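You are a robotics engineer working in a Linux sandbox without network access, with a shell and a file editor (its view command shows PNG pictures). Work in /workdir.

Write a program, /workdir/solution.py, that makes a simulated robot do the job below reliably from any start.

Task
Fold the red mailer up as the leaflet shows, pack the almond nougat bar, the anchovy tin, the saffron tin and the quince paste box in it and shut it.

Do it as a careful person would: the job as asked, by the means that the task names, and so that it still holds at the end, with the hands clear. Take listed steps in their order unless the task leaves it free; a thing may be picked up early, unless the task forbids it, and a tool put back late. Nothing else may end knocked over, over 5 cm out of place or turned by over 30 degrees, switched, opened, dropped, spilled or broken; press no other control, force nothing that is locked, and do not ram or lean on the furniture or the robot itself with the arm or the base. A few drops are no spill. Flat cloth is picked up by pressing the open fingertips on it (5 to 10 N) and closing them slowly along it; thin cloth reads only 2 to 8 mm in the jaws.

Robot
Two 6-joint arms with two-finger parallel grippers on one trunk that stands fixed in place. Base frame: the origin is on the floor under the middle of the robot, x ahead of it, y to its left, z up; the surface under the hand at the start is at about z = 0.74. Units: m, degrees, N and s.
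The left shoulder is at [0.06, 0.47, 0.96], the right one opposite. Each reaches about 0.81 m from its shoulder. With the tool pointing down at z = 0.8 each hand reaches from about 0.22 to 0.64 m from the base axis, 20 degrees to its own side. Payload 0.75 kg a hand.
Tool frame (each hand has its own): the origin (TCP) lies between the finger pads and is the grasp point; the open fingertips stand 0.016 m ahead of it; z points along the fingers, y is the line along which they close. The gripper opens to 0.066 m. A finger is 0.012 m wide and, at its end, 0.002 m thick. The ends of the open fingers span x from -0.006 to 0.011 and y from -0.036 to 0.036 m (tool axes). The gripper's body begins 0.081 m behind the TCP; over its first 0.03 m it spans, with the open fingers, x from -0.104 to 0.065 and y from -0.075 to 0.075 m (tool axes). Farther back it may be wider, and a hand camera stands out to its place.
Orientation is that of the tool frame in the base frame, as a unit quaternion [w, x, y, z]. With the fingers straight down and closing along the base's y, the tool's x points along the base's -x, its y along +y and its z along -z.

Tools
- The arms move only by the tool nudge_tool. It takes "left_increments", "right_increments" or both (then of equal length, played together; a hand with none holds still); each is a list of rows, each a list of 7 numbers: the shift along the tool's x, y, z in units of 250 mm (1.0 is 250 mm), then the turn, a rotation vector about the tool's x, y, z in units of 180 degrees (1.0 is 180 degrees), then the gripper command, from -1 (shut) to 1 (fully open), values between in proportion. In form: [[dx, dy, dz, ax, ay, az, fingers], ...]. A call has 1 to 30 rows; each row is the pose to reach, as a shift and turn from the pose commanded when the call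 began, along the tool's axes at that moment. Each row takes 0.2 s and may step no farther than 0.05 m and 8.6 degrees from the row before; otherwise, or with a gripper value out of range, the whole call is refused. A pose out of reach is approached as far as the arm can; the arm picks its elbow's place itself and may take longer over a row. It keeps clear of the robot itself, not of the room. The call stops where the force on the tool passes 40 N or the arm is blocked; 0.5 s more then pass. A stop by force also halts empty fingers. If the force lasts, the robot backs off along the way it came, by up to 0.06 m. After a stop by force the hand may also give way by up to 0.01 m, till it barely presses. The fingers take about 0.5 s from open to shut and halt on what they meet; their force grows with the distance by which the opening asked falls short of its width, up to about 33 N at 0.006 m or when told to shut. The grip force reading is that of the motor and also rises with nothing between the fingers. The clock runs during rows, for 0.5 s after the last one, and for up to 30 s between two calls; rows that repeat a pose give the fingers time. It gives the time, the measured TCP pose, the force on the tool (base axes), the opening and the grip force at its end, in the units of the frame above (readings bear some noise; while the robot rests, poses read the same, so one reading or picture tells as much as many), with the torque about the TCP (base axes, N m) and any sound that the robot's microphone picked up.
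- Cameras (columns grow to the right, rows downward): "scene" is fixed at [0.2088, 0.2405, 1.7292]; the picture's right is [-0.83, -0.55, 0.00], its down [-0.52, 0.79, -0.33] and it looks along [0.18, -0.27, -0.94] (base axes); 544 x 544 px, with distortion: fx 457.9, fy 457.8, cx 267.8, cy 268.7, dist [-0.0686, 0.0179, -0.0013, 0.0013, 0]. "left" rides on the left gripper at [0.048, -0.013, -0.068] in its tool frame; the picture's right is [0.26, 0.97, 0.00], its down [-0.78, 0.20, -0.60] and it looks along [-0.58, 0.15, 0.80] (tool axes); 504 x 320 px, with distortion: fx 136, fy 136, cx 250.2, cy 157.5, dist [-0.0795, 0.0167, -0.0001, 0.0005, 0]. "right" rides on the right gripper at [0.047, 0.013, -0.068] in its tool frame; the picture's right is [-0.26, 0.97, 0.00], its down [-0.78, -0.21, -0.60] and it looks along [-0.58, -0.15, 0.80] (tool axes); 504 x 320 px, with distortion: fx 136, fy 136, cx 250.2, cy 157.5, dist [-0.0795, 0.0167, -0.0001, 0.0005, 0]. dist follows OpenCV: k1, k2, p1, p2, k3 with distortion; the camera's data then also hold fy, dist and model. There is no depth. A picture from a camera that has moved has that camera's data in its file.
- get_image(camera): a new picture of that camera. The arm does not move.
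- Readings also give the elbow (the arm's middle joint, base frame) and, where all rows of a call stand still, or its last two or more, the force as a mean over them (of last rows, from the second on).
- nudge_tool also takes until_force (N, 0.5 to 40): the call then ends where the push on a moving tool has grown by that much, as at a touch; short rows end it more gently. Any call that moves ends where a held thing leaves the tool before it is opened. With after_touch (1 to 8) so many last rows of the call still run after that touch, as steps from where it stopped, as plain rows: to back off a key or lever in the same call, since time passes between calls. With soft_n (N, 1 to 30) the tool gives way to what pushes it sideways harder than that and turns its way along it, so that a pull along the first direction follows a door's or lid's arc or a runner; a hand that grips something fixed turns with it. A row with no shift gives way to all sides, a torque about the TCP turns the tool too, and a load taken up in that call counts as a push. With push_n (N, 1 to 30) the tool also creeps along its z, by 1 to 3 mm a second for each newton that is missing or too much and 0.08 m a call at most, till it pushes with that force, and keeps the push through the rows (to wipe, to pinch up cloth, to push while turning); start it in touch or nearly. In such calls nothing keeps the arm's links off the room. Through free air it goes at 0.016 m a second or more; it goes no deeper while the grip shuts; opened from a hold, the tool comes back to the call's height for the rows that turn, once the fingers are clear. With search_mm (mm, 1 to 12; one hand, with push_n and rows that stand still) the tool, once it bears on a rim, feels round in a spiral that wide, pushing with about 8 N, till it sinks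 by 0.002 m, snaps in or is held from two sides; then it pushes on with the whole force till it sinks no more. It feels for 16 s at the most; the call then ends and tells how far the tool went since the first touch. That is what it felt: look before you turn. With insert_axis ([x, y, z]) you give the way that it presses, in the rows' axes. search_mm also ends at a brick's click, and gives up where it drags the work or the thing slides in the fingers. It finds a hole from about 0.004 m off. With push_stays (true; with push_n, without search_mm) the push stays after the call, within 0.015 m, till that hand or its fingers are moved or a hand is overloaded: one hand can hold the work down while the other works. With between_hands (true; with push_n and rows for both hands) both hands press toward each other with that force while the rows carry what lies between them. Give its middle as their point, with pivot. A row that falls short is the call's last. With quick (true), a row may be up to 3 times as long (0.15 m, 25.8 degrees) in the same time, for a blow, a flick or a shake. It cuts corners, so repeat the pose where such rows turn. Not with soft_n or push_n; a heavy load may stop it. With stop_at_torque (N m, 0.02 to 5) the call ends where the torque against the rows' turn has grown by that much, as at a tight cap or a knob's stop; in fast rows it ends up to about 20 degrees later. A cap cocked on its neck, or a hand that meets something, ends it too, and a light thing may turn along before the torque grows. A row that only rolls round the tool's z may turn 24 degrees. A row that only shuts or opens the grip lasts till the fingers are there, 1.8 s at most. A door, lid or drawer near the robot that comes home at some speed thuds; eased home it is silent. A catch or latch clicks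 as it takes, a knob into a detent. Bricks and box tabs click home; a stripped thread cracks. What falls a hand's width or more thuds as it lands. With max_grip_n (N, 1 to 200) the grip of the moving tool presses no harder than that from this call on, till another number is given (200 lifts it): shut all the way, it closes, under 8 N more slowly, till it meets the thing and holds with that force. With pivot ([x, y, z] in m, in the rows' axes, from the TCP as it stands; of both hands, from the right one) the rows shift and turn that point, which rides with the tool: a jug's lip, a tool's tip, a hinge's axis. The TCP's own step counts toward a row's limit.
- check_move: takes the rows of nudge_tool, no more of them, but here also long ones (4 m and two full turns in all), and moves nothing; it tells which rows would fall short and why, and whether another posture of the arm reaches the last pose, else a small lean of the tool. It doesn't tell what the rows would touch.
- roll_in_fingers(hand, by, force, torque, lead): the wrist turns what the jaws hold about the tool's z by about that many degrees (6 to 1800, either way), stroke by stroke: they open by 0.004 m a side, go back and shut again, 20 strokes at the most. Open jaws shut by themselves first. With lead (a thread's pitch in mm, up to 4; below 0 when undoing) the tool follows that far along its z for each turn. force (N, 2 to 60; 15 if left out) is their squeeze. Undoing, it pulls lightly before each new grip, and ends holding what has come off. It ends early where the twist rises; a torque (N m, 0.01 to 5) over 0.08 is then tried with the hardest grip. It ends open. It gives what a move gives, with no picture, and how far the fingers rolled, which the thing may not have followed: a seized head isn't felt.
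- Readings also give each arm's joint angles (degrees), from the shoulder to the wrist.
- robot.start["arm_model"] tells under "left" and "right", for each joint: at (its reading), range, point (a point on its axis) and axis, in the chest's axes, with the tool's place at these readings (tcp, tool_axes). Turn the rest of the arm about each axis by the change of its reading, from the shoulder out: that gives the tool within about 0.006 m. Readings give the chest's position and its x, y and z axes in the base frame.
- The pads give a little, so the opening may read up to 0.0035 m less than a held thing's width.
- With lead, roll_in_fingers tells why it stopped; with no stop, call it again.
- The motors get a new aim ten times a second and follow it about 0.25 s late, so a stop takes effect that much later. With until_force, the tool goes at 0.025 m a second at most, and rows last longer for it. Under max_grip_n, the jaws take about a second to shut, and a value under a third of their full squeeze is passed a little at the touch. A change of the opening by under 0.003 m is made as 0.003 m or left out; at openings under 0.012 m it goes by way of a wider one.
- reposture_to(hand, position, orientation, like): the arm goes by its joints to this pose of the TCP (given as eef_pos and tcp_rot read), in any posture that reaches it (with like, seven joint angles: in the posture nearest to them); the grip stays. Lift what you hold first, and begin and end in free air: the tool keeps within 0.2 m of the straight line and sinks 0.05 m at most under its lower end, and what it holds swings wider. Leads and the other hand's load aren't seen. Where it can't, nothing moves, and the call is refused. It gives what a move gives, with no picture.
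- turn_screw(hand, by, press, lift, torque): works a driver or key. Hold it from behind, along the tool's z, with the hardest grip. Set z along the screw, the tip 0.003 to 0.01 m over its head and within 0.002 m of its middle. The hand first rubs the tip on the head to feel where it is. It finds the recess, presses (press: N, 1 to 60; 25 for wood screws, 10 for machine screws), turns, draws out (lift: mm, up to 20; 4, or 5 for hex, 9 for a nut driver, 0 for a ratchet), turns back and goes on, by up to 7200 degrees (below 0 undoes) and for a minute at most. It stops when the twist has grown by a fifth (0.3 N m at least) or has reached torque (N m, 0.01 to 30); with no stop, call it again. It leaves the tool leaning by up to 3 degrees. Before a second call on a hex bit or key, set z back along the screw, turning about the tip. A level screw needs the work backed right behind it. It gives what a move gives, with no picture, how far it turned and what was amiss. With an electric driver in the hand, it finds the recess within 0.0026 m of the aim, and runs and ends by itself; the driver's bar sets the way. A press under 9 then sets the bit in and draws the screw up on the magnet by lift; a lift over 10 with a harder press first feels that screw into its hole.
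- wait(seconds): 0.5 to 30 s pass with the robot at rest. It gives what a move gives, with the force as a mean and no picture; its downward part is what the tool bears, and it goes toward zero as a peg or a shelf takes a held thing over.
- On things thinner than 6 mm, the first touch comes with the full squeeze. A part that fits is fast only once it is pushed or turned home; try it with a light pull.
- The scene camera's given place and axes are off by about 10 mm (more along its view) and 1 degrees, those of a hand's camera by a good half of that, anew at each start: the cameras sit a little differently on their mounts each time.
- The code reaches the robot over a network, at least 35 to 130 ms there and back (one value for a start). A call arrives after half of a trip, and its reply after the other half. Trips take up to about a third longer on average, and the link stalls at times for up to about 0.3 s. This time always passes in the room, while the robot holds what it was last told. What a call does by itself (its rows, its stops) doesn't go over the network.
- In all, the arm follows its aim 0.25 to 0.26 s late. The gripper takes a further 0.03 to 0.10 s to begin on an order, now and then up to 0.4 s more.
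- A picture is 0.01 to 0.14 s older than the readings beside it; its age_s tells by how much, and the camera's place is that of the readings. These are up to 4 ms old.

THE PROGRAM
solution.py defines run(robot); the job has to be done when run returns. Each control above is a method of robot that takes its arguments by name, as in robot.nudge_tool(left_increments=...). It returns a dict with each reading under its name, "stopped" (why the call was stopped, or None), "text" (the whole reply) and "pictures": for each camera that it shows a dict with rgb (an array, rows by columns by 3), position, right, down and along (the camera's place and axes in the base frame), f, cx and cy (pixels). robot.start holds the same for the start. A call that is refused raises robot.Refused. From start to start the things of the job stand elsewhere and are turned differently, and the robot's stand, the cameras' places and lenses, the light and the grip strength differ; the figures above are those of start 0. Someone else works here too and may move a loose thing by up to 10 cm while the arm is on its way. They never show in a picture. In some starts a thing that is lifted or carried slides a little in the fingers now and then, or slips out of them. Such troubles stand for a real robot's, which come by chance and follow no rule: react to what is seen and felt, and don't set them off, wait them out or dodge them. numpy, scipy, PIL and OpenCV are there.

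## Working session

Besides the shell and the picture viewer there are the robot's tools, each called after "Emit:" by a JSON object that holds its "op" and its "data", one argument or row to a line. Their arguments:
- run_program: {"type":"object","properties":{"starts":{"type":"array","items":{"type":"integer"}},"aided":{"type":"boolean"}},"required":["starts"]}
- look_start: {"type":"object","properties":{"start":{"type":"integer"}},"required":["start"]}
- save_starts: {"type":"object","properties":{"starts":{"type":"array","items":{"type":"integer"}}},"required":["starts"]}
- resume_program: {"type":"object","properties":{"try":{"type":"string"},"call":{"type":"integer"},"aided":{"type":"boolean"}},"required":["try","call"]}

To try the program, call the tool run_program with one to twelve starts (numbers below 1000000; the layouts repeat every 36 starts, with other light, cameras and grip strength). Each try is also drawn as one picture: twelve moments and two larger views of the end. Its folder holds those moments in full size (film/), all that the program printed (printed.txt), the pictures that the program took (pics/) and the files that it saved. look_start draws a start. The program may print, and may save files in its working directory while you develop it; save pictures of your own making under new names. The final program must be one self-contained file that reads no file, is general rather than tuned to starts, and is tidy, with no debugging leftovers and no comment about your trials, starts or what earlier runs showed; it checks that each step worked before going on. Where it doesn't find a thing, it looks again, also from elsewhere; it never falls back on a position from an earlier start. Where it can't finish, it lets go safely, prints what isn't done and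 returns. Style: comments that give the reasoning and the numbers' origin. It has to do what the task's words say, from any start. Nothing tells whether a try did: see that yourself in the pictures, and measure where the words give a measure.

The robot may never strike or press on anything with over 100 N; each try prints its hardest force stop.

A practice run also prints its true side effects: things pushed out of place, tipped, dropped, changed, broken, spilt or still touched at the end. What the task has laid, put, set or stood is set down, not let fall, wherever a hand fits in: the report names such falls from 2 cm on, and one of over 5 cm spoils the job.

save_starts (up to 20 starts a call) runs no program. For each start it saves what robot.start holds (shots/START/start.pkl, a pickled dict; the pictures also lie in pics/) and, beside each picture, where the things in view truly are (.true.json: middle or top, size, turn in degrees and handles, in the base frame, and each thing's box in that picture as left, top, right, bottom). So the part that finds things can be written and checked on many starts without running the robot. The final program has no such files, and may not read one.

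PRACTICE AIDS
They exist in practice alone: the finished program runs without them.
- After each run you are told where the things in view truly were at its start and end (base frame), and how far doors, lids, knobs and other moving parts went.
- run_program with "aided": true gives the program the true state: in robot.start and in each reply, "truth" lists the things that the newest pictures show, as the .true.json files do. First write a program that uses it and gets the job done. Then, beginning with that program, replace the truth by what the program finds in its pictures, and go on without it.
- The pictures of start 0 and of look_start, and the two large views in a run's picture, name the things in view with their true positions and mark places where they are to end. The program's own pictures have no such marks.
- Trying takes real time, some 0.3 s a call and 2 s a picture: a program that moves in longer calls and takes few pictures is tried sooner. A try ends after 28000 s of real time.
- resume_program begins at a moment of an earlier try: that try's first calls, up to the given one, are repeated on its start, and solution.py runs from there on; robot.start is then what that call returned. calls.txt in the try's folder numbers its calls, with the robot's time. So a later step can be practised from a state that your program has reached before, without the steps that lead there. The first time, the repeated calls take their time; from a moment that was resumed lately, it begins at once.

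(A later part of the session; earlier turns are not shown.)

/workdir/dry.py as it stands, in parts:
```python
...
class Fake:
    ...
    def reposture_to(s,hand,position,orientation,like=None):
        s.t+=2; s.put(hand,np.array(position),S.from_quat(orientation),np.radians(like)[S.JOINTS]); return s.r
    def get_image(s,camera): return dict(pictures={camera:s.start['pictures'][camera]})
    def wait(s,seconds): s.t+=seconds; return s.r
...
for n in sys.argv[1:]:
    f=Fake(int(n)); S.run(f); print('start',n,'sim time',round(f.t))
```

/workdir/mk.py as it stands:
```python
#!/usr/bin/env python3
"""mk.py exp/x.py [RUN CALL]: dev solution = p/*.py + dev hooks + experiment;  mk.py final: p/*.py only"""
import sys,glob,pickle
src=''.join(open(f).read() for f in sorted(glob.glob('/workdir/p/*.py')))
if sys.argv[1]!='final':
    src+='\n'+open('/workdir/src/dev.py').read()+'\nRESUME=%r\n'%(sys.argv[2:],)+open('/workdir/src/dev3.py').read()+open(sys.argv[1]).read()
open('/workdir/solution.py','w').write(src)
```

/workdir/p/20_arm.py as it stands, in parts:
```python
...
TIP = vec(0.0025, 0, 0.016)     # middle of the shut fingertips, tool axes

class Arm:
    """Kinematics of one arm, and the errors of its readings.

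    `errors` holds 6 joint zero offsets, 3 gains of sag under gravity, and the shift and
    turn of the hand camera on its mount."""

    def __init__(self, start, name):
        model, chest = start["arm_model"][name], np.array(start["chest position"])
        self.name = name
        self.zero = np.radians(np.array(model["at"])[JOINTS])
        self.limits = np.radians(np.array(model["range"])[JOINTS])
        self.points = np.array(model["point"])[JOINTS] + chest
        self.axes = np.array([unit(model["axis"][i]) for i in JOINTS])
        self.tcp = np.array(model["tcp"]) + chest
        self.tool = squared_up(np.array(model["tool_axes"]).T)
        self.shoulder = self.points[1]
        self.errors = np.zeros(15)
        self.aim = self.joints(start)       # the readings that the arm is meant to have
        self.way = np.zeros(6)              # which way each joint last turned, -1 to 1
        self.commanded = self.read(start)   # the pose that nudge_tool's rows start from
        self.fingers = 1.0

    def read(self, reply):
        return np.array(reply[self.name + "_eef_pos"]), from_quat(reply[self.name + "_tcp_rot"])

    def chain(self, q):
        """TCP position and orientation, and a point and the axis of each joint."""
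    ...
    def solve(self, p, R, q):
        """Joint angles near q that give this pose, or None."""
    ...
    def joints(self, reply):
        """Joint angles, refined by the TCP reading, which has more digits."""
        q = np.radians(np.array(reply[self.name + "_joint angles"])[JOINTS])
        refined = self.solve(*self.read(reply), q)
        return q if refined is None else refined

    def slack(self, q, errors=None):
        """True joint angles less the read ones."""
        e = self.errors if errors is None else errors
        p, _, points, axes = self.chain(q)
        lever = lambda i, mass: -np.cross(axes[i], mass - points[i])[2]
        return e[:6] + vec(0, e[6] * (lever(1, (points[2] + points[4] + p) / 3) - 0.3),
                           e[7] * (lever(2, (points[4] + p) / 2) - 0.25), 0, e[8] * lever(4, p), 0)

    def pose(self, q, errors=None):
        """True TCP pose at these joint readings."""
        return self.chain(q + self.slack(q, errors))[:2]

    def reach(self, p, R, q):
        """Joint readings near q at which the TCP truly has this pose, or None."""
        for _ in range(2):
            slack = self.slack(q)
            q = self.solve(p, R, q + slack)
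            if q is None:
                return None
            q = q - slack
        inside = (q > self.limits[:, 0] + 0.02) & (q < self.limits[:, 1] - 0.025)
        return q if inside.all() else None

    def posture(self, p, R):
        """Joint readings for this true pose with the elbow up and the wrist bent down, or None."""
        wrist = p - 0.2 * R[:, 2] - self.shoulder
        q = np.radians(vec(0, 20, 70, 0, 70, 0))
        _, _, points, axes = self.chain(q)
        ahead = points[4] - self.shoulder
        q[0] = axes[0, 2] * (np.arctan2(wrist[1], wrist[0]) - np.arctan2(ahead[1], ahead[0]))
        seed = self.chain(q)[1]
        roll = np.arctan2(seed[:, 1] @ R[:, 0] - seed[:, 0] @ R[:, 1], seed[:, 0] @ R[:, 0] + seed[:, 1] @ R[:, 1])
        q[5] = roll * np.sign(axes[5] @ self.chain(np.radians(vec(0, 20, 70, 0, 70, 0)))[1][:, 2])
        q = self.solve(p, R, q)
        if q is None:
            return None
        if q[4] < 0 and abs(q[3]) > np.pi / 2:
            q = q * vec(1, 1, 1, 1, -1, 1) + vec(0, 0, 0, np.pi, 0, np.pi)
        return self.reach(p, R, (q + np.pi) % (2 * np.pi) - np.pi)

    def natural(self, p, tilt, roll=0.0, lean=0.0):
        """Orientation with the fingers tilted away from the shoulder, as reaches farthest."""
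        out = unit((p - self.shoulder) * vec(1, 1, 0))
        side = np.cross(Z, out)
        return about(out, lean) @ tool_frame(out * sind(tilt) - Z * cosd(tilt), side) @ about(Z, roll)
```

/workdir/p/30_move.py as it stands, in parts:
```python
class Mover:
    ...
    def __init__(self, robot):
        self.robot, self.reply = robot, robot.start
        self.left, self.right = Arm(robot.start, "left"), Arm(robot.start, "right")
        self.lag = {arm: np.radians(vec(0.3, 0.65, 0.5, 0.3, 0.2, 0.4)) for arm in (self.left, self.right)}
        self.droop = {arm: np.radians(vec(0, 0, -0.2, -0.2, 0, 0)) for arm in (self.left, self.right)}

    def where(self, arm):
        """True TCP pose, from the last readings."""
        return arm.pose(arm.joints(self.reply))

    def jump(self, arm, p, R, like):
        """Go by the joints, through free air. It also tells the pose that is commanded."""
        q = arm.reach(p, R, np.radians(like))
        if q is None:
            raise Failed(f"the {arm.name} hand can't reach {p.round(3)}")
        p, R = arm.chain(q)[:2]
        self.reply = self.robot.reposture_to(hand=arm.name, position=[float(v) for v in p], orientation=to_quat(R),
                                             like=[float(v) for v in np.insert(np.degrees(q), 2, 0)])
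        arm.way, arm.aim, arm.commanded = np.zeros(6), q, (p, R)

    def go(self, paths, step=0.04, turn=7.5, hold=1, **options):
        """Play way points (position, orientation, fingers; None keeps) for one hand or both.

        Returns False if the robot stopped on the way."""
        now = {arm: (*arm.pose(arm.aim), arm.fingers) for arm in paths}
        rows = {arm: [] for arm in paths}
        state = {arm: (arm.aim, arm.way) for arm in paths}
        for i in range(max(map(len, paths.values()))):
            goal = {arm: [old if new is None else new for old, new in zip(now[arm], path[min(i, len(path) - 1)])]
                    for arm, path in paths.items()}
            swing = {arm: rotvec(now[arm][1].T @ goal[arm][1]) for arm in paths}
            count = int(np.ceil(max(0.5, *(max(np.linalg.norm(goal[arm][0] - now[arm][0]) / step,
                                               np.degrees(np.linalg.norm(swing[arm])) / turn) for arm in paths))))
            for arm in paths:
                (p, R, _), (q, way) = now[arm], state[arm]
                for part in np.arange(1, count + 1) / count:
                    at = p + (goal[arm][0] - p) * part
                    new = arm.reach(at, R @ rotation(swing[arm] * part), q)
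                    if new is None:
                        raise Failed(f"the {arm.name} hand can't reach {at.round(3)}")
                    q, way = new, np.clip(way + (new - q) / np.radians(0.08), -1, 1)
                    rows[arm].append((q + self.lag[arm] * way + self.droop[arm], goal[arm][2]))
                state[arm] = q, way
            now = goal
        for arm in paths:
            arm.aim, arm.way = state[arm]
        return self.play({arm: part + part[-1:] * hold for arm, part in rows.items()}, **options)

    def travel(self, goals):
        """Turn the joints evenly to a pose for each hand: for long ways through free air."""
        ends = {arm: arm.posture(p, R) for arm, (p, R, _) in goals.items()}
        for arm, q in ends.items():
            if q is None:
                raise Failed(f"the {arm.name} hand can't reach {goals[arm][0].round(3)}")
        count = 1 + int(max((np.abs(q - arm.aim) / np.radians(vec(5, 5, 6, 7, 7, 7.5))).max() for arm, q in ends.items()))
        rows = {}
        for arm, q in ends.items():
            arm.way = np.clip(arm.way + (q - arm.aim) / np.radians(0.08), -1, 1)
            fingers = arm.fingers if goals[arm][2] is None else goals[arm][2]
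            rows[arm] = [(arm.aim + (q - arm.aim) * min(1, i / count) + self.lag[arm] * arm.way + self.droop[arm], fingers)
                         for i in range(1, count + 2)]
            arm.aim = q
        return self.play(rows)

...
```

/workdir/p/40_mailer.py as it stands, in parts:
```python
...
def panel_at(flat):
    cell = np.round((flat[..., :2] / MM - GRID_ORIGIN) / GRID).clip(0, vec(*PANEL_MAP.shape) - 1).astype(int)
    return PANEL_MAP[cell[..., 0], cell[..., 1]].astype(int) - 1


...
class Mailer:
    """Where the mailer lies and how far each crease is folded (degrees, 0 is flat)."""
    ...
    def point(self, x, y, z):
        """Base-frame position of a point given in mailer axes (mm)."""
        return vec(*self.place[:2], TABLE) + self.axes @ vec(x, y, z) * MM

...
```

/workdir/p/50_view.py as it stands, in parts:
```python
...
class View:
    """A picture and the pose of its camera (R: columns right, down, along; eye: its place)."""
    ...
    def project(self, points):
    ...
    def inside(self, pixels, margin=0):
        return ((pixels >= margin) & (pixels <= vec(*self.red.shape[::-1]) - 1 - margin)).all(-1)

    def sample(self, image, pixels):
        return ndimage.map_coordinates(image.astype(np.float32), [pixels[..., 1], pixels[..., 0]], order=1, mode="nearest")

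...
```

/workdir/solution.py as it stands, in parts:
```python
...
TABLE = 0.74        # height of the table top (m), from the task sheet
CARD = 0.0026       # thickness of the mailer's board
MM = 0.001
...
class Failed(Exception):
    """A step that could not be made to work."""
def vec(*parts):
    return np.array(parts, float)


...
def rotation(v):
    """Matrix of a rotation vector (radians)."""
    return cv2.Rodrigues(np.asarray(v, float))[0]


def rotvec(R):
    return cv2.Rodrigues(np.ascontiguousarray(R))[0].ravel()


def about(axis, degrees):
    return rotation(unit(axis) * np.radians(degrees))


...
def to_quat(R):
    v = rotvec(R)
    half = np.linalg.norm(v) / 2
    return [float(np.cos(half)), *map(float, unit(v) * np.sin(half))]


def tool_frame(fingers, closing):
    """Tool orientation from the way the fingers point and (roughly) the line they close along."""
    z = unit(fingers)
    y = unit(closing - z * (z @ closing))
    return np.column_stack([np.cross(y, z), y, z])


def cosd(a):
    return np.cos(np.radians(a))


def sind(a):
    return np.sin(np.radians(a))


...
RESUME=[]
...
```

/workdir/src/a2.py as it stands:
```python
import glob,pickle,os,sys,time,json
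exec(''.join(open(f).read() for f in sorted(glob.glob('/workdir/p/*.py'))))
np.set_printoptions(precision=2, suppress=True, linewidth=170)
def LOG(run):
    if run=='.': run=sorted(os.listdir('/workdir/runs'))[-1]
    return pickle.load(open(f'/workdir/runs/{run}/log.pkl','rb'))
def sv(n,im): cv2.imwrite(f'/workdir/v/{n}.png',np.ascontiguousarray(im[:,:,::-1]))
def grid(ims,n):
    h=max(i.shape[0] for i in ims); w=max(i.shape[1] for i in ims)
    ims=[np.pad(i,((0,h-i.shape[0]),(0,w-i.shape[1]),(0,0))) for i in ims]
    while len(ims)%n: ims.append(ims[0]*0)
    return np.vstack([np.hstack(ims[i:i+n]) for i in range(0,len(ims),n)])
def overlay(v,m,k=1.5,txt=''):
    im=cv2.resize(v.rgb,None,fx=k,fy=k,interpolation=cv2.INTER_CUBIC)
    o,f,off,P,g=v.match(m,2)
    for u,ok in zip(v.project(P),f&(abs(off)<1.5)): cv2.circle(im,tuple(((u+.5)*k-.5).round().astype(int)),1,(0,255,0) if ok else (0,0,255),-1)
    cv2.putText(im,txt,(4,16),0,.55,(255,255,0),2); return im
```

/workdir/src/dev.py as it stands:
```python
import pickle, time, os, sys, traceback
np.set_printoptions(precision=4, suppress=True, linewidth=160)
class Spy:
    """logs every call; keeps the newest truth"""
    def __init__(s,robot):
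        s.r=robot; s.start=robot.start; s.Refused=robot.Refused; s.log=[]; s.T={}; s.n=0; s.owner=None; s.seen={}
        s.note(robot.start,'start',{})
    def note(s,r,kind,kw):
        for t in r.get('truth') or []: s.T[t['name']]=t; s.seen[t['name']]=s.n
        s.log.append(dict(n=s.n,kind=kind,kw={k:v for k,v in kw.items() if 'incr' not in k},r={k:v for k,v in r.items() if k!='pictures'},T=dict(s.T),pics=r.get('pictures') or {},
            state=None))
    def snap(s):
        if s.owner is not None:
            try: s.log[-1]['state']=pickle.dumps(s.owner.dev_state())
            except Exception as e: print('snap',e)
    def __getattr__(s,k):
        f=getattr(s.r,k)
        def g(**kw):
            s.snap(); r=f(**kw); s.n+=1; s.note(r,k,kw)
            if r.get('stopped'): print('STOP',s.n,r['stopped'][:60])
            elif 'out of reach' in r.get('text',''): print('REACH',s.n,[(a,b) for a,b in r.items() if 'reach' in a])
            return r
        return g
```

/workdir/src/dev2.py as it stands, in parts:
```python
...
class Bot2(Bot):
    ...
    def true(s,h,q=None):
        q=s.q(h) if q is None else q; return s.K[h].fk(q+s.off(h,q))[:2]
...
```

View /workdir/v/a.png

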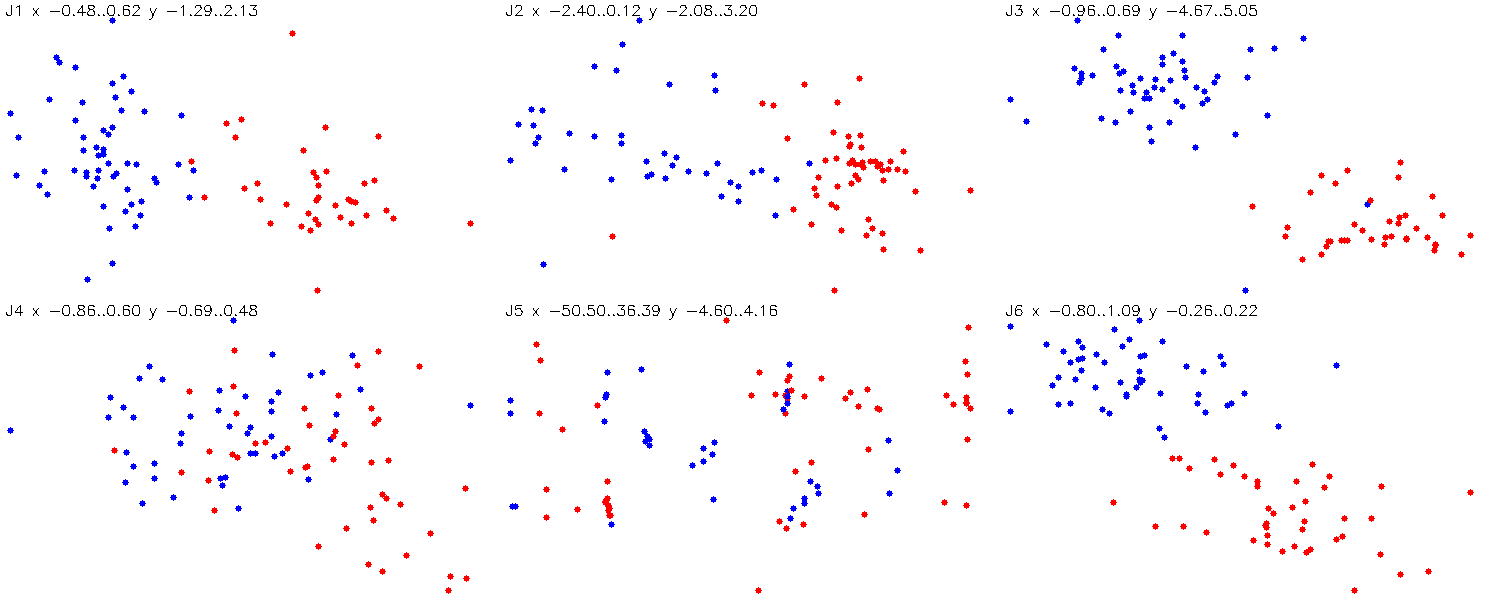

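```bash
cd /workdir
python3 - <<'E'
s=open('p/20_arm.py').read()
a=s.index('    `errors` holds'); b=s.index('    def __init__')
s=s[:a]+'''    `errors` holds the 6 joints' zero offsets, the shift (3) and tilt (2) of the arm's foot,
    and the shift (3) and turn (3) of the hand camera on its mount."""

'''+s[b:]
s=s.replace("np.zeros(15)","np.zeros(17)")
s=s.replace('''        self.fingers = 1.0
''','''        self.fingers = 1.0
        (p, R), view = self.commanded, View(start["pictures"][name])
        self.mount = R.T @ (view.eye - p), R.T @ view.R
''')
a=s.index('    def slack'); b=s.index('    def posture')
s=s[:a]+'''    def pose(self, q, errors=None):
        """True TCP pose at these joint readings."""
        e = self.errors if errors is None else errors
        (p, R), tilt = self.chain(q + e[:6])[:2], rotation(vec(*e[9:11], 0))
        return self.points[0] + tilt @ (p - self.points[0]) + e[6:9], tilt @ R

    def camera(self, q, errors=None):
        """True place and axes of the hand camera at these joint readings."""
        e = self.errors if errors is None else errors
        p, R = self.pose(q, e)
        return p + R @ (self.mount[0] + e[11:14]), R @ rotation(e[14:]) @ self.mount[1]

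    def reach(self, p, R, q):
        """Joint readings near q at which the TCP truly has this pose, or None."""
        e, untilt = self.errors, rotation(-vec(*self.errors[9:11], 0))
        q = self.solve(self.points[0] + untilt @ (p - e[6:9] - self.points[0]), untilt @ R, q + e[:6])
        if q is None:
            return None
        q = q - e[:6]
        return q if ((q > self.limits[:, 0] + 0.03) & (q < self.limits[:, 1] - 0.02)).all() else None

    def command(self, q, way):
        """What to ask of the joints so that they come to rest at q, turning that way.

        They trail by their friction, which grows with the load, and droop under the links'
        weight. The figures are a fit to readings of free moves."""
        p, R, points, axes = self.chain(q)
        links = ((points[1] + points[2]) / 2, 7.8, 1), ((points[2] + points[4]) / 2, 10.8, 2), (p - 0.12 * R[:, 2], 9.8, 5)
        load = np.array([sum(-weight * np.cross(axes[i], middle - points[i])[2] for middle, weight, last in links if i <= last)
                         for i in range(6)])
        friction = vec(0.26, 0.09, 0.31, 0.12, 0.08, 0.31) + vec(0, 0.07, 0.02, 0, 0.1, 0) * np.abs(load)
        return q + np.radians(way * friction - vec(0, 0.13, 0.12, 0.5, 0.4, 0) * load)

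    def pressing(self, p, R, force):
        """The pose to aim for so that the soft joints press with this force (N) at the pose given."""
        q = self.posture(p, R)
        if q is None:
            raise Failed(f"the {self.name} hand can't reach {p.round(3)}")
        at, _, points, axes = self.chain(q)
        return self.pose(q + np.cross(axes, at + R @ TIP - points) @ force / STIFFNESS)

'''+s[b:]
s=s.replace('''

class Arm:''','''STIFFNESS = vec(50, 230, 200, 70, 37, 10)   # N m per radian, estimated from how far the joints give


class Arm:''')
s=s.replace('''        q = np.radians(vec(0, 20, 70, 0, 70, 0))
        _, _, points, axes = self.chain(q)
        ahead = points[4] - self.shoulder
        q[0] = axes[0, 2] * (np.arctan2(wrist[1], wrist[0]) - np.arctan2(ahead[1], ahead[0]))
        seed = self.chain(q)[1]
        roll = np.arctan2(seed[:, 1] @ R[:, 0] - seed[:, 0] @ R[:, 1], seed[:, 0] @ R[:, 0] + seed[:, 1] @ R[:, 1])
        q[5] = roll * np.sign(axes[5] @ self.chain(np.radians(vec(0, 20, 70, 0, 70, 0)))[1][:, 2])
''','''        q = np.radians(vec(0, 20, 90, 0, 60, 0))
        _, seed, points, axes = self.chain(q)
        ahead, rolls = points[4] - self.shoulder, np.sign(axes[5] @ seed[:, 2])
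        q[0] = axes[0, 2] * (np.arctan2(wrist[1], wrist[0]) - np.arctan2(ahead[1], ahead[0]))
        turn = self.chain(q)[1].T @ R
        q[5] = rolls * np.arctan2(turn[1, 0] - turn[0, 1], turn[0, 0] + turn[1, 1])
''')
open('p/20_arm.py','w').write(s)
s=open('p/30_move.py').read()
a=s.index('        self.lag ='); b=s.index('    def where')
s=s[:a]+'\n'+s[b:]
s=s.replace("q + self.lag[arm] * way + self.droop[arm]","arm.command(q, way)").replace("arm.aim + (q - arm.aim) * min(1, i / count) + self.lag[arm] * arm.way + self.droop[arm]","arm.command(arm.aim + (q - arm.aim) * min(1, i / count), arm.way)")
a=s.index('    def jump'); b=s.index('    def go(')
s=s[:a]+'''    def take_over(self, arm):
        """Command the pose that the arm has, since the readings don't tell the one commanded so far."""
        p, R = arm.commanded = arm.chain(arm.command(arm.aim, 0))[:2]
        self.reply = self.robot.reposture_to(hand=arm.name, position=[float(v) for v in p], orientation=to_quat(R),
                                             like=[float(v) for v in np.insert(np.degrees(arm.aim), 2, 0)])

'''+s[b:]
open('p/30_move.py','w').write(s)
E
cat > p/60_watch.py <<'E'


class Watcher(Mover):
    """Keeps track of the mailer, and learns the arms' and cameras' errors from pictures of it."""

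    def __init__(self, robot):
        super().__init__(robot)
        self.mailer = None
        self.scene = None       # place and axes of the scene camera, once fitted

    def view(self, arm=None):
        """A new picture from a hand, or from the scene camera."""
        name = arm.name if arm else "scene"
        view = View(self.robot.get_image(camera=name)["pictures"][name])
        if arm:
            view.eye, view.R = arm.camera(arm.joints(self.reply))
        elif self.scene:
            view.eye, view.R = self.scene
        view.spread = (0.0007, 0.003) if arm else (0.001, 0.002)
        return view

    def park(self, *arms):
        """Hands high and to their own sides, where they hide little."""
        places = {arm: vec(0.30, np.sign(arm.shoulder[1]) * 0.42, 1.0) for arm in arms}
        self.travel({arm: (p, arm.natural(p, 0), 1) for arm, p in places.items()})

    def find_blank(self, views):
        """Rough place of the flat blank: slide its shape over the red seen on the table's plane."""
        cell = 0.005
        xs, ys = np.arange(0, 0.85, cell), np.arange(-0.5, 0.75, cell)
        plane = np.stack([*np.meshgrid(xs, ys, indexing="ij"), np.full((len(xs), len(ys)), TABLE)], -1)
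        votes = np.zeros(plane.shape[:2], np.float32)
        for view in views:
            pixels = view.project(plane)
            seen = view.inside(pixels) & ((plane - view.eye) @ view.R[:, 2] > 0.05)
            votes += seen * (1 - view.sample(view.dark, pixels)) * (view.sample(view.red, pixels) - 0.3)
        span = np.arange(-60, 61) * cell
        around = np.stack([*np.meshgrid(span, span, indexing="ij"), np.zeros((121, 121))], -1)
        best = 0, None
        for yaw in range(-45, 46, 3):
            shape = (panel_at(around @ about(Z, yaw)) >= 0).astype(np.float32)
            score = cv2.filter2D(votes, -1, shape * 2 - cv2.dilate(shape, np.ones((9, 9))), borderType=cv2.BORDER_CONSTANT)
            i, j = np.unravel_index(score.argmax(), score.shape)
            best = max(best, (score[i, j] / shape.sum(), Mailer(xs[i], ys[j], yaw)), key=lambda pair: pair[0])
        return best[1] if best[0] > 0.2 else None

    def calibrate(self):
        """Picture the flat blank from varied postures, and fit each arm's errors to what is seen."""
        # Each shot: place over the blank (m), and the tool's tilt, roll and lean (degrees).
        shots = {self.left: [(-0.02, 0, 0.20, 0, -40, 0), (-0.02, 0.10, 0.12, 10, 0, 20), (0, -0.08, 0.12, 20, -70, 0),
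                             (0, 0, 0.14, 10, -90, -30), (0.03, 0.16, 0.10, -10, 10, -35), (0.06, 0.08, 0.11, -20, 90, 0),
                             (0.04, 0.10, 0.10, 0, 130, 25), (0, 0, 0.07, 0, 0, 0)],
                 self.right: [(0, -0.20, 0.20, 15, 0, 0), (0, -0.22, 0.12, 15, -120, 0), (0.03, -0.20, 0.10, 10, -40, 25),
                              (0.04, -0.25, 0.15, 5, 20, -25), (0.04, -0.16, 0.12, 20, 80, 0), (0, -0.14, 0.13, 25, 150, 0),
                              (0, -0.10, 0.08, 20, 0, 0)]}
        seen = []
        for arm, poses in shots.items():
            for x, y, z, tilt, roll, lean in poses:
                p = vec(max(self.mailer.place[0] + x, 0.3), self.mailer.place[1] + y, TABLE + z)
                self.travel({arm: (p, self.reachable(arm, p, tilt, roll, lean), 1)})
                view = self.view(arm)
                view.spread = 0.02, 0.06
                shown, met, information = fit(self.mailer, [view], (0, 0, 0), {}, (22, 15, 9, 5, 3, 2, 2))
                if sum(met.values()) > max(80, 0.45 * sum(shown.values())):
                    spread = np.linalg.inv(information[3:, 3:]) + np.diag([0.0005 ** 2] * 3 + [0.0015 ** 2] * 3)
                    seen.append((arm, arm.joints(self.reply), view, np.linalg.cholesky(np.linalg.inv(spread)).T))
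                    misfit = self.fit_errors(seen)
            self.park(arm)
        return len(seen) >= 12 and misfit < 2.5

    def fit_errors(self, seen):
        """Fit the arms' errors and the blank's place to the camera poses found. Returns the misfit."""
        arms, middle = (self.left, self.right), self.mailer.point(0, 0, 0)
        # Joints read up to some degrees wrong, and the cameras sit up to a centimetre off.
        spreads = np.r_[0.02, 0.02, 0.05, np.tile(np.repeat([0.02, 0.04, 0.002, 0.005, 0.008, 0.012], [3, 3, 3, 2, 3, 3]), 2)]

        def moved(view, x):
            turn = rotation(Z * x[2])
            return middle + vec(*x[:2], 0) + turn @ (view.eye - middle), turn @ view.R

        def misses(x):
            parts = [x / spreads]
            for arm, q, view, weights in seen:
                (eye, R), (true_eye, true_R) = arm.camera(q, x[3:].reshape(2, -1)[arms.index(arm)]), moved(view, x)
                parts.append(weights @ np.r_[eye - true_eye, rotvec(R @ true_R.T)])
            return np.concatenate(parts)

        x = np.r_[0, 0, 0, self.left.errors, self.right.errors]
        for _ in range(2):
            miss = misses(x)
            J = np.column_stack([misses(x + step) - miss for step in np.eye(len(x)) * 1e-4]) / 1e-4
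            x = x - np.linalg.lstsq(J, miss, rcond=None)[0]
        misfit = np.mean(misses(x)[len(x):] ** 2)
        self.left.errors, self.right.errors = x[3:].reshape(2, -1)
        self.mailer.place += vec(*x[:2], np.degrees(x[2]))
        for _, _, view, _ in seen:
            view.eye, view.R = moved(view, x)
        return misfit

    def reachable(self, arm, p, tilt, roll=0.0, lean=0.0, point=np.zeros(3)):
        """The natural orientation, tilted further if the tool's `point` can't reach p otherwise."""
        for more in range(0, 61, 4):
            R = arm.natural(p, tilt + more, roll, lean)
            q = arm.posture(p - R @ point - Z * 0.01, R)
            if q is not None and q[1] < arm.limits[1, 1] - 0.07:
                return R
        raise Failed(f"the {arm.name} hand can't reach {p.round(3)}")

    def settle_in(self):
        """Find the blank and calibrate on it; again if it has been moved meanwhile."""
        self.take_over(self.left)
        self.take_over(self.right)
        views = [View(picture) for picture in self.robot.start["pictures"].values()]
        for _ in range(3):
            self.mailer = self.find_blank(views)
            self.park(self.right) if self.mailer else self.park(self.left, self.right)
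            if self.mailer and self.calibrate():
                view = self.view()
                view.spread = 0.012, 0.018
                fit(self.mailer, [view], (0, 0, 0), {}, (14, 8, 5, 3, 2, 2))
                self.scene = view.eye, view.R
                return
            self.left.errors, self.right.errors = np.zeros((2, 17))
            views = [self.view(), self.view(self.left), self.view(self.right)]
        raise Failed("the flat mailer wasn't found")

    def look(self, arms, folds=None, spread=0.005):
        """Update the mailer from new pictures (None among `arms` is the scene camera)."""
        self.views = [self.view(arm) for arm in arms]
        self.shown, self.met, _ = fit(self.mailer, self.views, (spread, spread, spread * 400), folds or {},
                                      (14, 9, 6, 4, 2, 2))
E
cat > src/dev3.py <<'E'
def dev_state(b):
    st={k:v for k,v in b.__dict__.items() if k not in('robot','reply','left','right','mailer','views')}
    return dict(st=st,left=b.left.__dict__,right=b.right.__dict__,mailer=b.mailer.__dict__ if b.mailer else None)
def dev_load(b,d):
    b.__dict__.update(d['st']); b.left.__dict__.update(d['left']); b.right.__dict__.update(d['right'])
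    if d['mailer']: b.mailer=Mailer(0,0,0); b.mailer.__dict__.update(d['mailer'])
TN={'front':'front wall','back':'back wall','lid':'lid','tuck':'tuck flap'}
for sd in('left','right'):
    for k,v in(('front ear','front ear'),('back ear','back ear'),('wing','lid wing'),('outer','outer wall'),('rim','wall top'),('inner','inner wall')): TN[f'{sd} {k}']=f'{sd} {v}'
short=lambda n:''.join(w[0] for w in n.split()).upper() if ' ' in n else n
def truth(b,tag='',since=None):
    spy=b.robot; m=spy.T.get('red mailer'); since=spy.n-3 if since is None else since; out=[]
    for k,n in TN.items():
        t=spy.T.get('red mailer '+n); e=b.mailer.folds[k]
        if t and spy.seen['red mailer '+n]>=since and (abs(t['now'])>1.5 or abs(e)>1.5): out.append(f"{short(k)} {t['now']:.0f}/{e:.0f}")
    if m: print(f"#{spy.n} {tag}: box {m['centre']} yaw {m['yaw']+90:.0f} tilt {m['tilt']} est {b.mailer.place.round(3)}",', '.join(out))
def tip(b,arm,pt,tag=''):
    m=b.mailer; p,R=b.where(arm); p2,R2=arm.pose(arm.aim); o=m.point(0,0,0)
    print(f'#{b.robot.n} {tag} at',(m.axes.T@(p+R@pt-o)/MM).round(1),'aim',(m.axes.T@(p2+R2@pt-o)/MM).round(1),'F',np.round(b.reply[arm.name+'_wrist_force']))
def peek(b,*cams):
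    n=b.robot.n
    for c in cams: b.robot.get_image(camera=c)
    truth(b,'peek',n+1)
def run(robot):
    spy=Spy(robot); t0=time.time(); b=Job(spy); spy.owner=b; Job.dev_state=dev_state
    if RESUME:
        L=pickle.load(open(f'/workdir/runs/{RESUME[0]}/log.pkl','rb')); e=[x for x in L if x['n']==int(RESUME[1])][0]
        dev_load(b,pickle.loads(e['state'])); spy.n=e['n']; spy.T={**e['T'],**spy.T}; spy.seen={k:0 for k in spy.T}; spy.log[0]['n']=spy.n
        if 'left_eef_pos' not in b.reply: b.reply=[x['r'] for x in L if x['n']<=spy.n and 'left_eef_pos' in x['r']][-1]
    try: main(b)
    except SystemExit: pass
    except Exception: print(traceback.format_exc()[-700:])
    finally:
        spy.snap(); pickle.dump(spy.log,open('log.pkl','wb')); print('real',round(time.time()-t0))
E
cat > p/70_fold.py <<'E'


# ---------------------------------------------------------------- folding

HALF_OPEN = 0.033


def pad(side, opening=2 * HALF_OPEN):
    """The end of one finger's pad, in tool axes."""
    return TIP + Y * side * opening / 2


class Job(Watcher):

    def at(self, place, R, point, fingers=None):
        """Way point that puts the tool's `point` at `place` (mm), with both place and R in mailer axes."""
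        R = self.mailer.axes @ R
        return self.mailer.point(*place) - R @ point, R, fingers

    def felt(self, arm, point):
        """Where the tool's `point` is, in mailer axes (mm)."""
        p, R = self.where(arm)
        return self.mailer.axes.T @ (p + R @ point - self.mailer.point(0, 0, 0)) / MM

    def rise(self, arm, height=0.13, fingers=None):
        p, R = arm.pose(arm.aim)
        self.go({arm: [(vec(*p[:2], max(p[2], TABLE + height)), R, fingers)]})

    def hold_down(self, arm, x, y, fingers=1, force=9, tilt=0, roll=0):
        """Press the fingertips on the board, so that it can't slide while the other hand works."""
        corner = TIP + X * 0.005 * cosd(roll)
        spot = self.mailer.point(x, y, CARD / MM)
        R = self.reachable(arm, spot, tilt, roll, point=corner)
        p = spot - R @ corner
        self.travel({arm: (p + Z * 0.09, R, fingers)})
        self.go({arm: [(p + Z * 0.012, R, None)]}, hold=0)
        self.go({arm: [(p + Z * 0.001, R, None), (*arm.pressing(p, R, -Z * force), None)]}, step=0.004)

    def let_up(self, arm):
        p, R = self.where(arm)
        self.go({arm: [(p + Z * 0.008, R, None)]}, step=0.006, hold=0)
        self.rise(arm)
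E
cat > exp/f1.py <<'E'
def edge(b,arm,edge,inward,radius,side,tilt=25):
    R=tool_frame(inward*sind(tilt)-Z*cosd(tilt),-side*inward); pt=pad(side)
    W=lambda d,z:b.at(edge+inward*d+Z*z,R,pt,1)
    b.travel({arm:W(-6,100)}); b.go({arm:[W(-6,25)]})
    b.look([arm]); truth(b,'hover')
    b.go({arm:[W(-5,6),W(-5,-1.5)]},step=.004); tip(b,arm,pt,'planted'); z0=b.felt(arm,pt)[2]
    b.go({arm:[W(-3,z0-1),W(6,z0)]},step=.002); tip(b,arm,pt,'pushed')
    return R,pt,W,z0
def main(b):
    b.settle_in(); truth(b,'cal'); L,Rr=b.left,b.right
    b.hold_down(Rr,35,-135); tip(b,Rr,TIP,'hold')
    R,pt,W,z0=edge(b,L,vec(78,149.7,0),-Y,55,1)
    for a in (10,20,30,40):
        b.go({L:[W(55-(55-6)*cosd(a),z0+49*sind(a))]},step=.004); tip(b,L,pt,f'a{a}'); peek(b,'left')
E
python3 mk.py exp/f1.py && cat > /tmp/t7.py <<'E'
exec(open('/workdir/src/a2.py').read())
for s in range(36):
    S=pickle.load(open(f'/workdir/shots/{s}/start.pkl','rb'))
    class F: start=S
    b=Watcher(F); m=b.find_blank([View(p) for p in S['pictures'].values()]); T={}
    for c in('scene','left','right'):
        for t in json.load(open(f'/workdir/shots/{s}/pics/000_{c}.true.json'))['things']: T[t['name']]=t
    t=T.get('red mailer'); print(s,None if m is None else ((m.place-[*t['centre'][:2],t['yaw']+90])*[1e3,1e3,1]).round() if t else m.place,end='; ')
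E
python3 /tmp/t7.py; sed -i 's/f=Fake(int(n)); S.run(f)/f=Fake(int(n)); m=[t for t in f.start["truth"] if t["name"]=="red mailer"][0]; S.Job.settle_in=lambda b:(setattr(b,"mailer",S.Mailer(*m["centre"][:2],m["yaw"]+90)),b.park(b.left,b.right)); S.Job.look=lambda *a,**k:None; S.run(f)/' dry.py; python3 dry.py 0 31
```

```text
0 [  0. -13.  -1.]; 1 [-10.   8.   1.]; 2 [-4. 18. -4.]; 3 [ -3. -12.  -1.]; 4 [-6. 14.  1.]; 5 [ 1.  9. -1.]; 6 [  0. -11.  -1.]; 7 [ 7. -7. -2.]; 8 [11.  8. -1.]; 9 [ 1. 19.  0.]; 10 [  9. -11.  -2.]; 11 [ 11. -14.   2.]; 12 [-2.  0.  1.]; 13 [-6. -5.  4.]; 14 [ 8. 13.  0.]; 15 [-18.  11.   2.]; 16 [ 1. -2.  0.]; 17 [-10.  -4.   1.]; 18 [ 17. -17.  -2.]; 19 [-2.  7.  1.]; 20 [-22. -21.   3.]; 21 [-15. -16.  -2.]; 22 [-2. -4.  1.]; 23 [ 1.  9. -2.]; 24 [ -2. -17.  -1.]; 25 [  8. -36.   5.]; 26 [-3.  5.  0.]; 27 [14. 16.  0.]; 28 [-1. 13.  0.]; 29 [3. 7. 3.]; 30 [-4.  4.  0.]; 31 [ 10. -19.  -1.]; 32 [-5. 15.  0.]; 33 [5. 4. 2.]; 34 [23.  0.  0.]; 35 [-1. -4. -1.]; #1 cal: box [0.35, 0.148, 0.741] yaw 10 tilt 0 est [ 0.35   0.148 10.   ] 
#4 hold at [  30.8 -135.5   -8.5] aim [  30.6 -139.4  -15.5] F [-0.  0. -1.]
#6 hover: box [0.35, 0.148, 0.741] yaw 10 tilt 0 est [ 0.35   0.148 10.   ] 
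#7 planted at [ 81.2 151.2   1.9] aim [ 78.  154.7  -1.5] F [-1.  0.  0.]
#8 pushed at [ 82.7 139.2   6.5] aim [ 78.  143.7   1.9] F [-1.  0.  0.]
#9 a10 at [ 86.  136.4  23.1] aim [ 78.  143.   10.5] F [-1.  0.  0.]
#10 peek: box [0.35, 0.148, 0.741] yaw 10 tilt 0 est [ 0.35   0.148 10.   ] 
#11 a20 at [ 85.8 134.3  31.5] aim [ 78.  140.7  18.7] F [-1.  0.  0.]
#12 peek: box [0.35, 0.148, 0.741] yaw 10 tilt 0 est [ 0.35   0.148 10.   ] 
#13 a30 at [ 85.6 130.7  39.4] aim [ 78.  137.1  26.4] F [-1.  0.  0.]
#14 peek: box [0.35, 0.148, 0.741] yaw 10 tilt 0 est [ 0.35   0.148 10.   ] 
#15 a40 at [ 85.4 125.8  46.6] aim [ 78.  132.2  33.4] F [-1.  0.  0.]
#16 peek: box [0.35, 0.148, 0.741] yaw 10 tilt 0 est [ 0.35   0.148 10.   ] 
real 0
start 0 sim time 24
#1 cal: box [0.41, 0.284, 0.741] yaw 1 tilt 0 est [0.41  0.284 1.   ] 
Traceback (most recent call last):
  File "/workdir/solution.py", line 765, in run
    try: main(b)
         ~~~~^^^
  File "/workdir/solution.py", line 780, in main
    b.hold_down(Rr,35,-135); tip(b,Rr,TIP,'hold')
    ~~~~~~~~~~~^^^^^^^^^^^^
  File "/workdir/solution.py", line 700, in hold_down
    R = self.reachable(arm, spot, tilt, roll, point=corner)
  File "/workdir/solution.py", line 643, in reachable
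    raise Failed(f"the {arm.name} hand can't reach {p.round(3)}")
solution.Failed: the right hand can't reach [0.447 0.15  0.743]

real 0
start 31 sim time 3
```

```bash
cd /workdir && ls && wc -l p/*.py src/*.py exp/*.py mk.py dry.py
```

```text
dry.py
exp
mk.py
p
pics
pv.py
runs
shots
solution.py
src
start0
v
   65 p/10_math.py
  126 p/20_arm.py
   96 p/30_move.py
  130 p/40_mailer.py
  119 p/50_view.py
  131 p/60_watch.py
   42 p/70_fold.py
   17 src/a2.py
   34 src/an.py
   23 src/dev.py
   48 src/dev2.py
   34 src/dev3.py
  103 src/devlib.py
   39 src/vis0.py
   30 exp/c1.py
   12 exp/e1.py
    9 exp/e2.py
   14 exp/e3.py
   13 exp/e4.py
   11 exp/e5.py
   11 exp/e6.py
   10 exp/e7.py
   14 exp/f1.py
    7 mk.py
   29 dry.py
 1167 total
```

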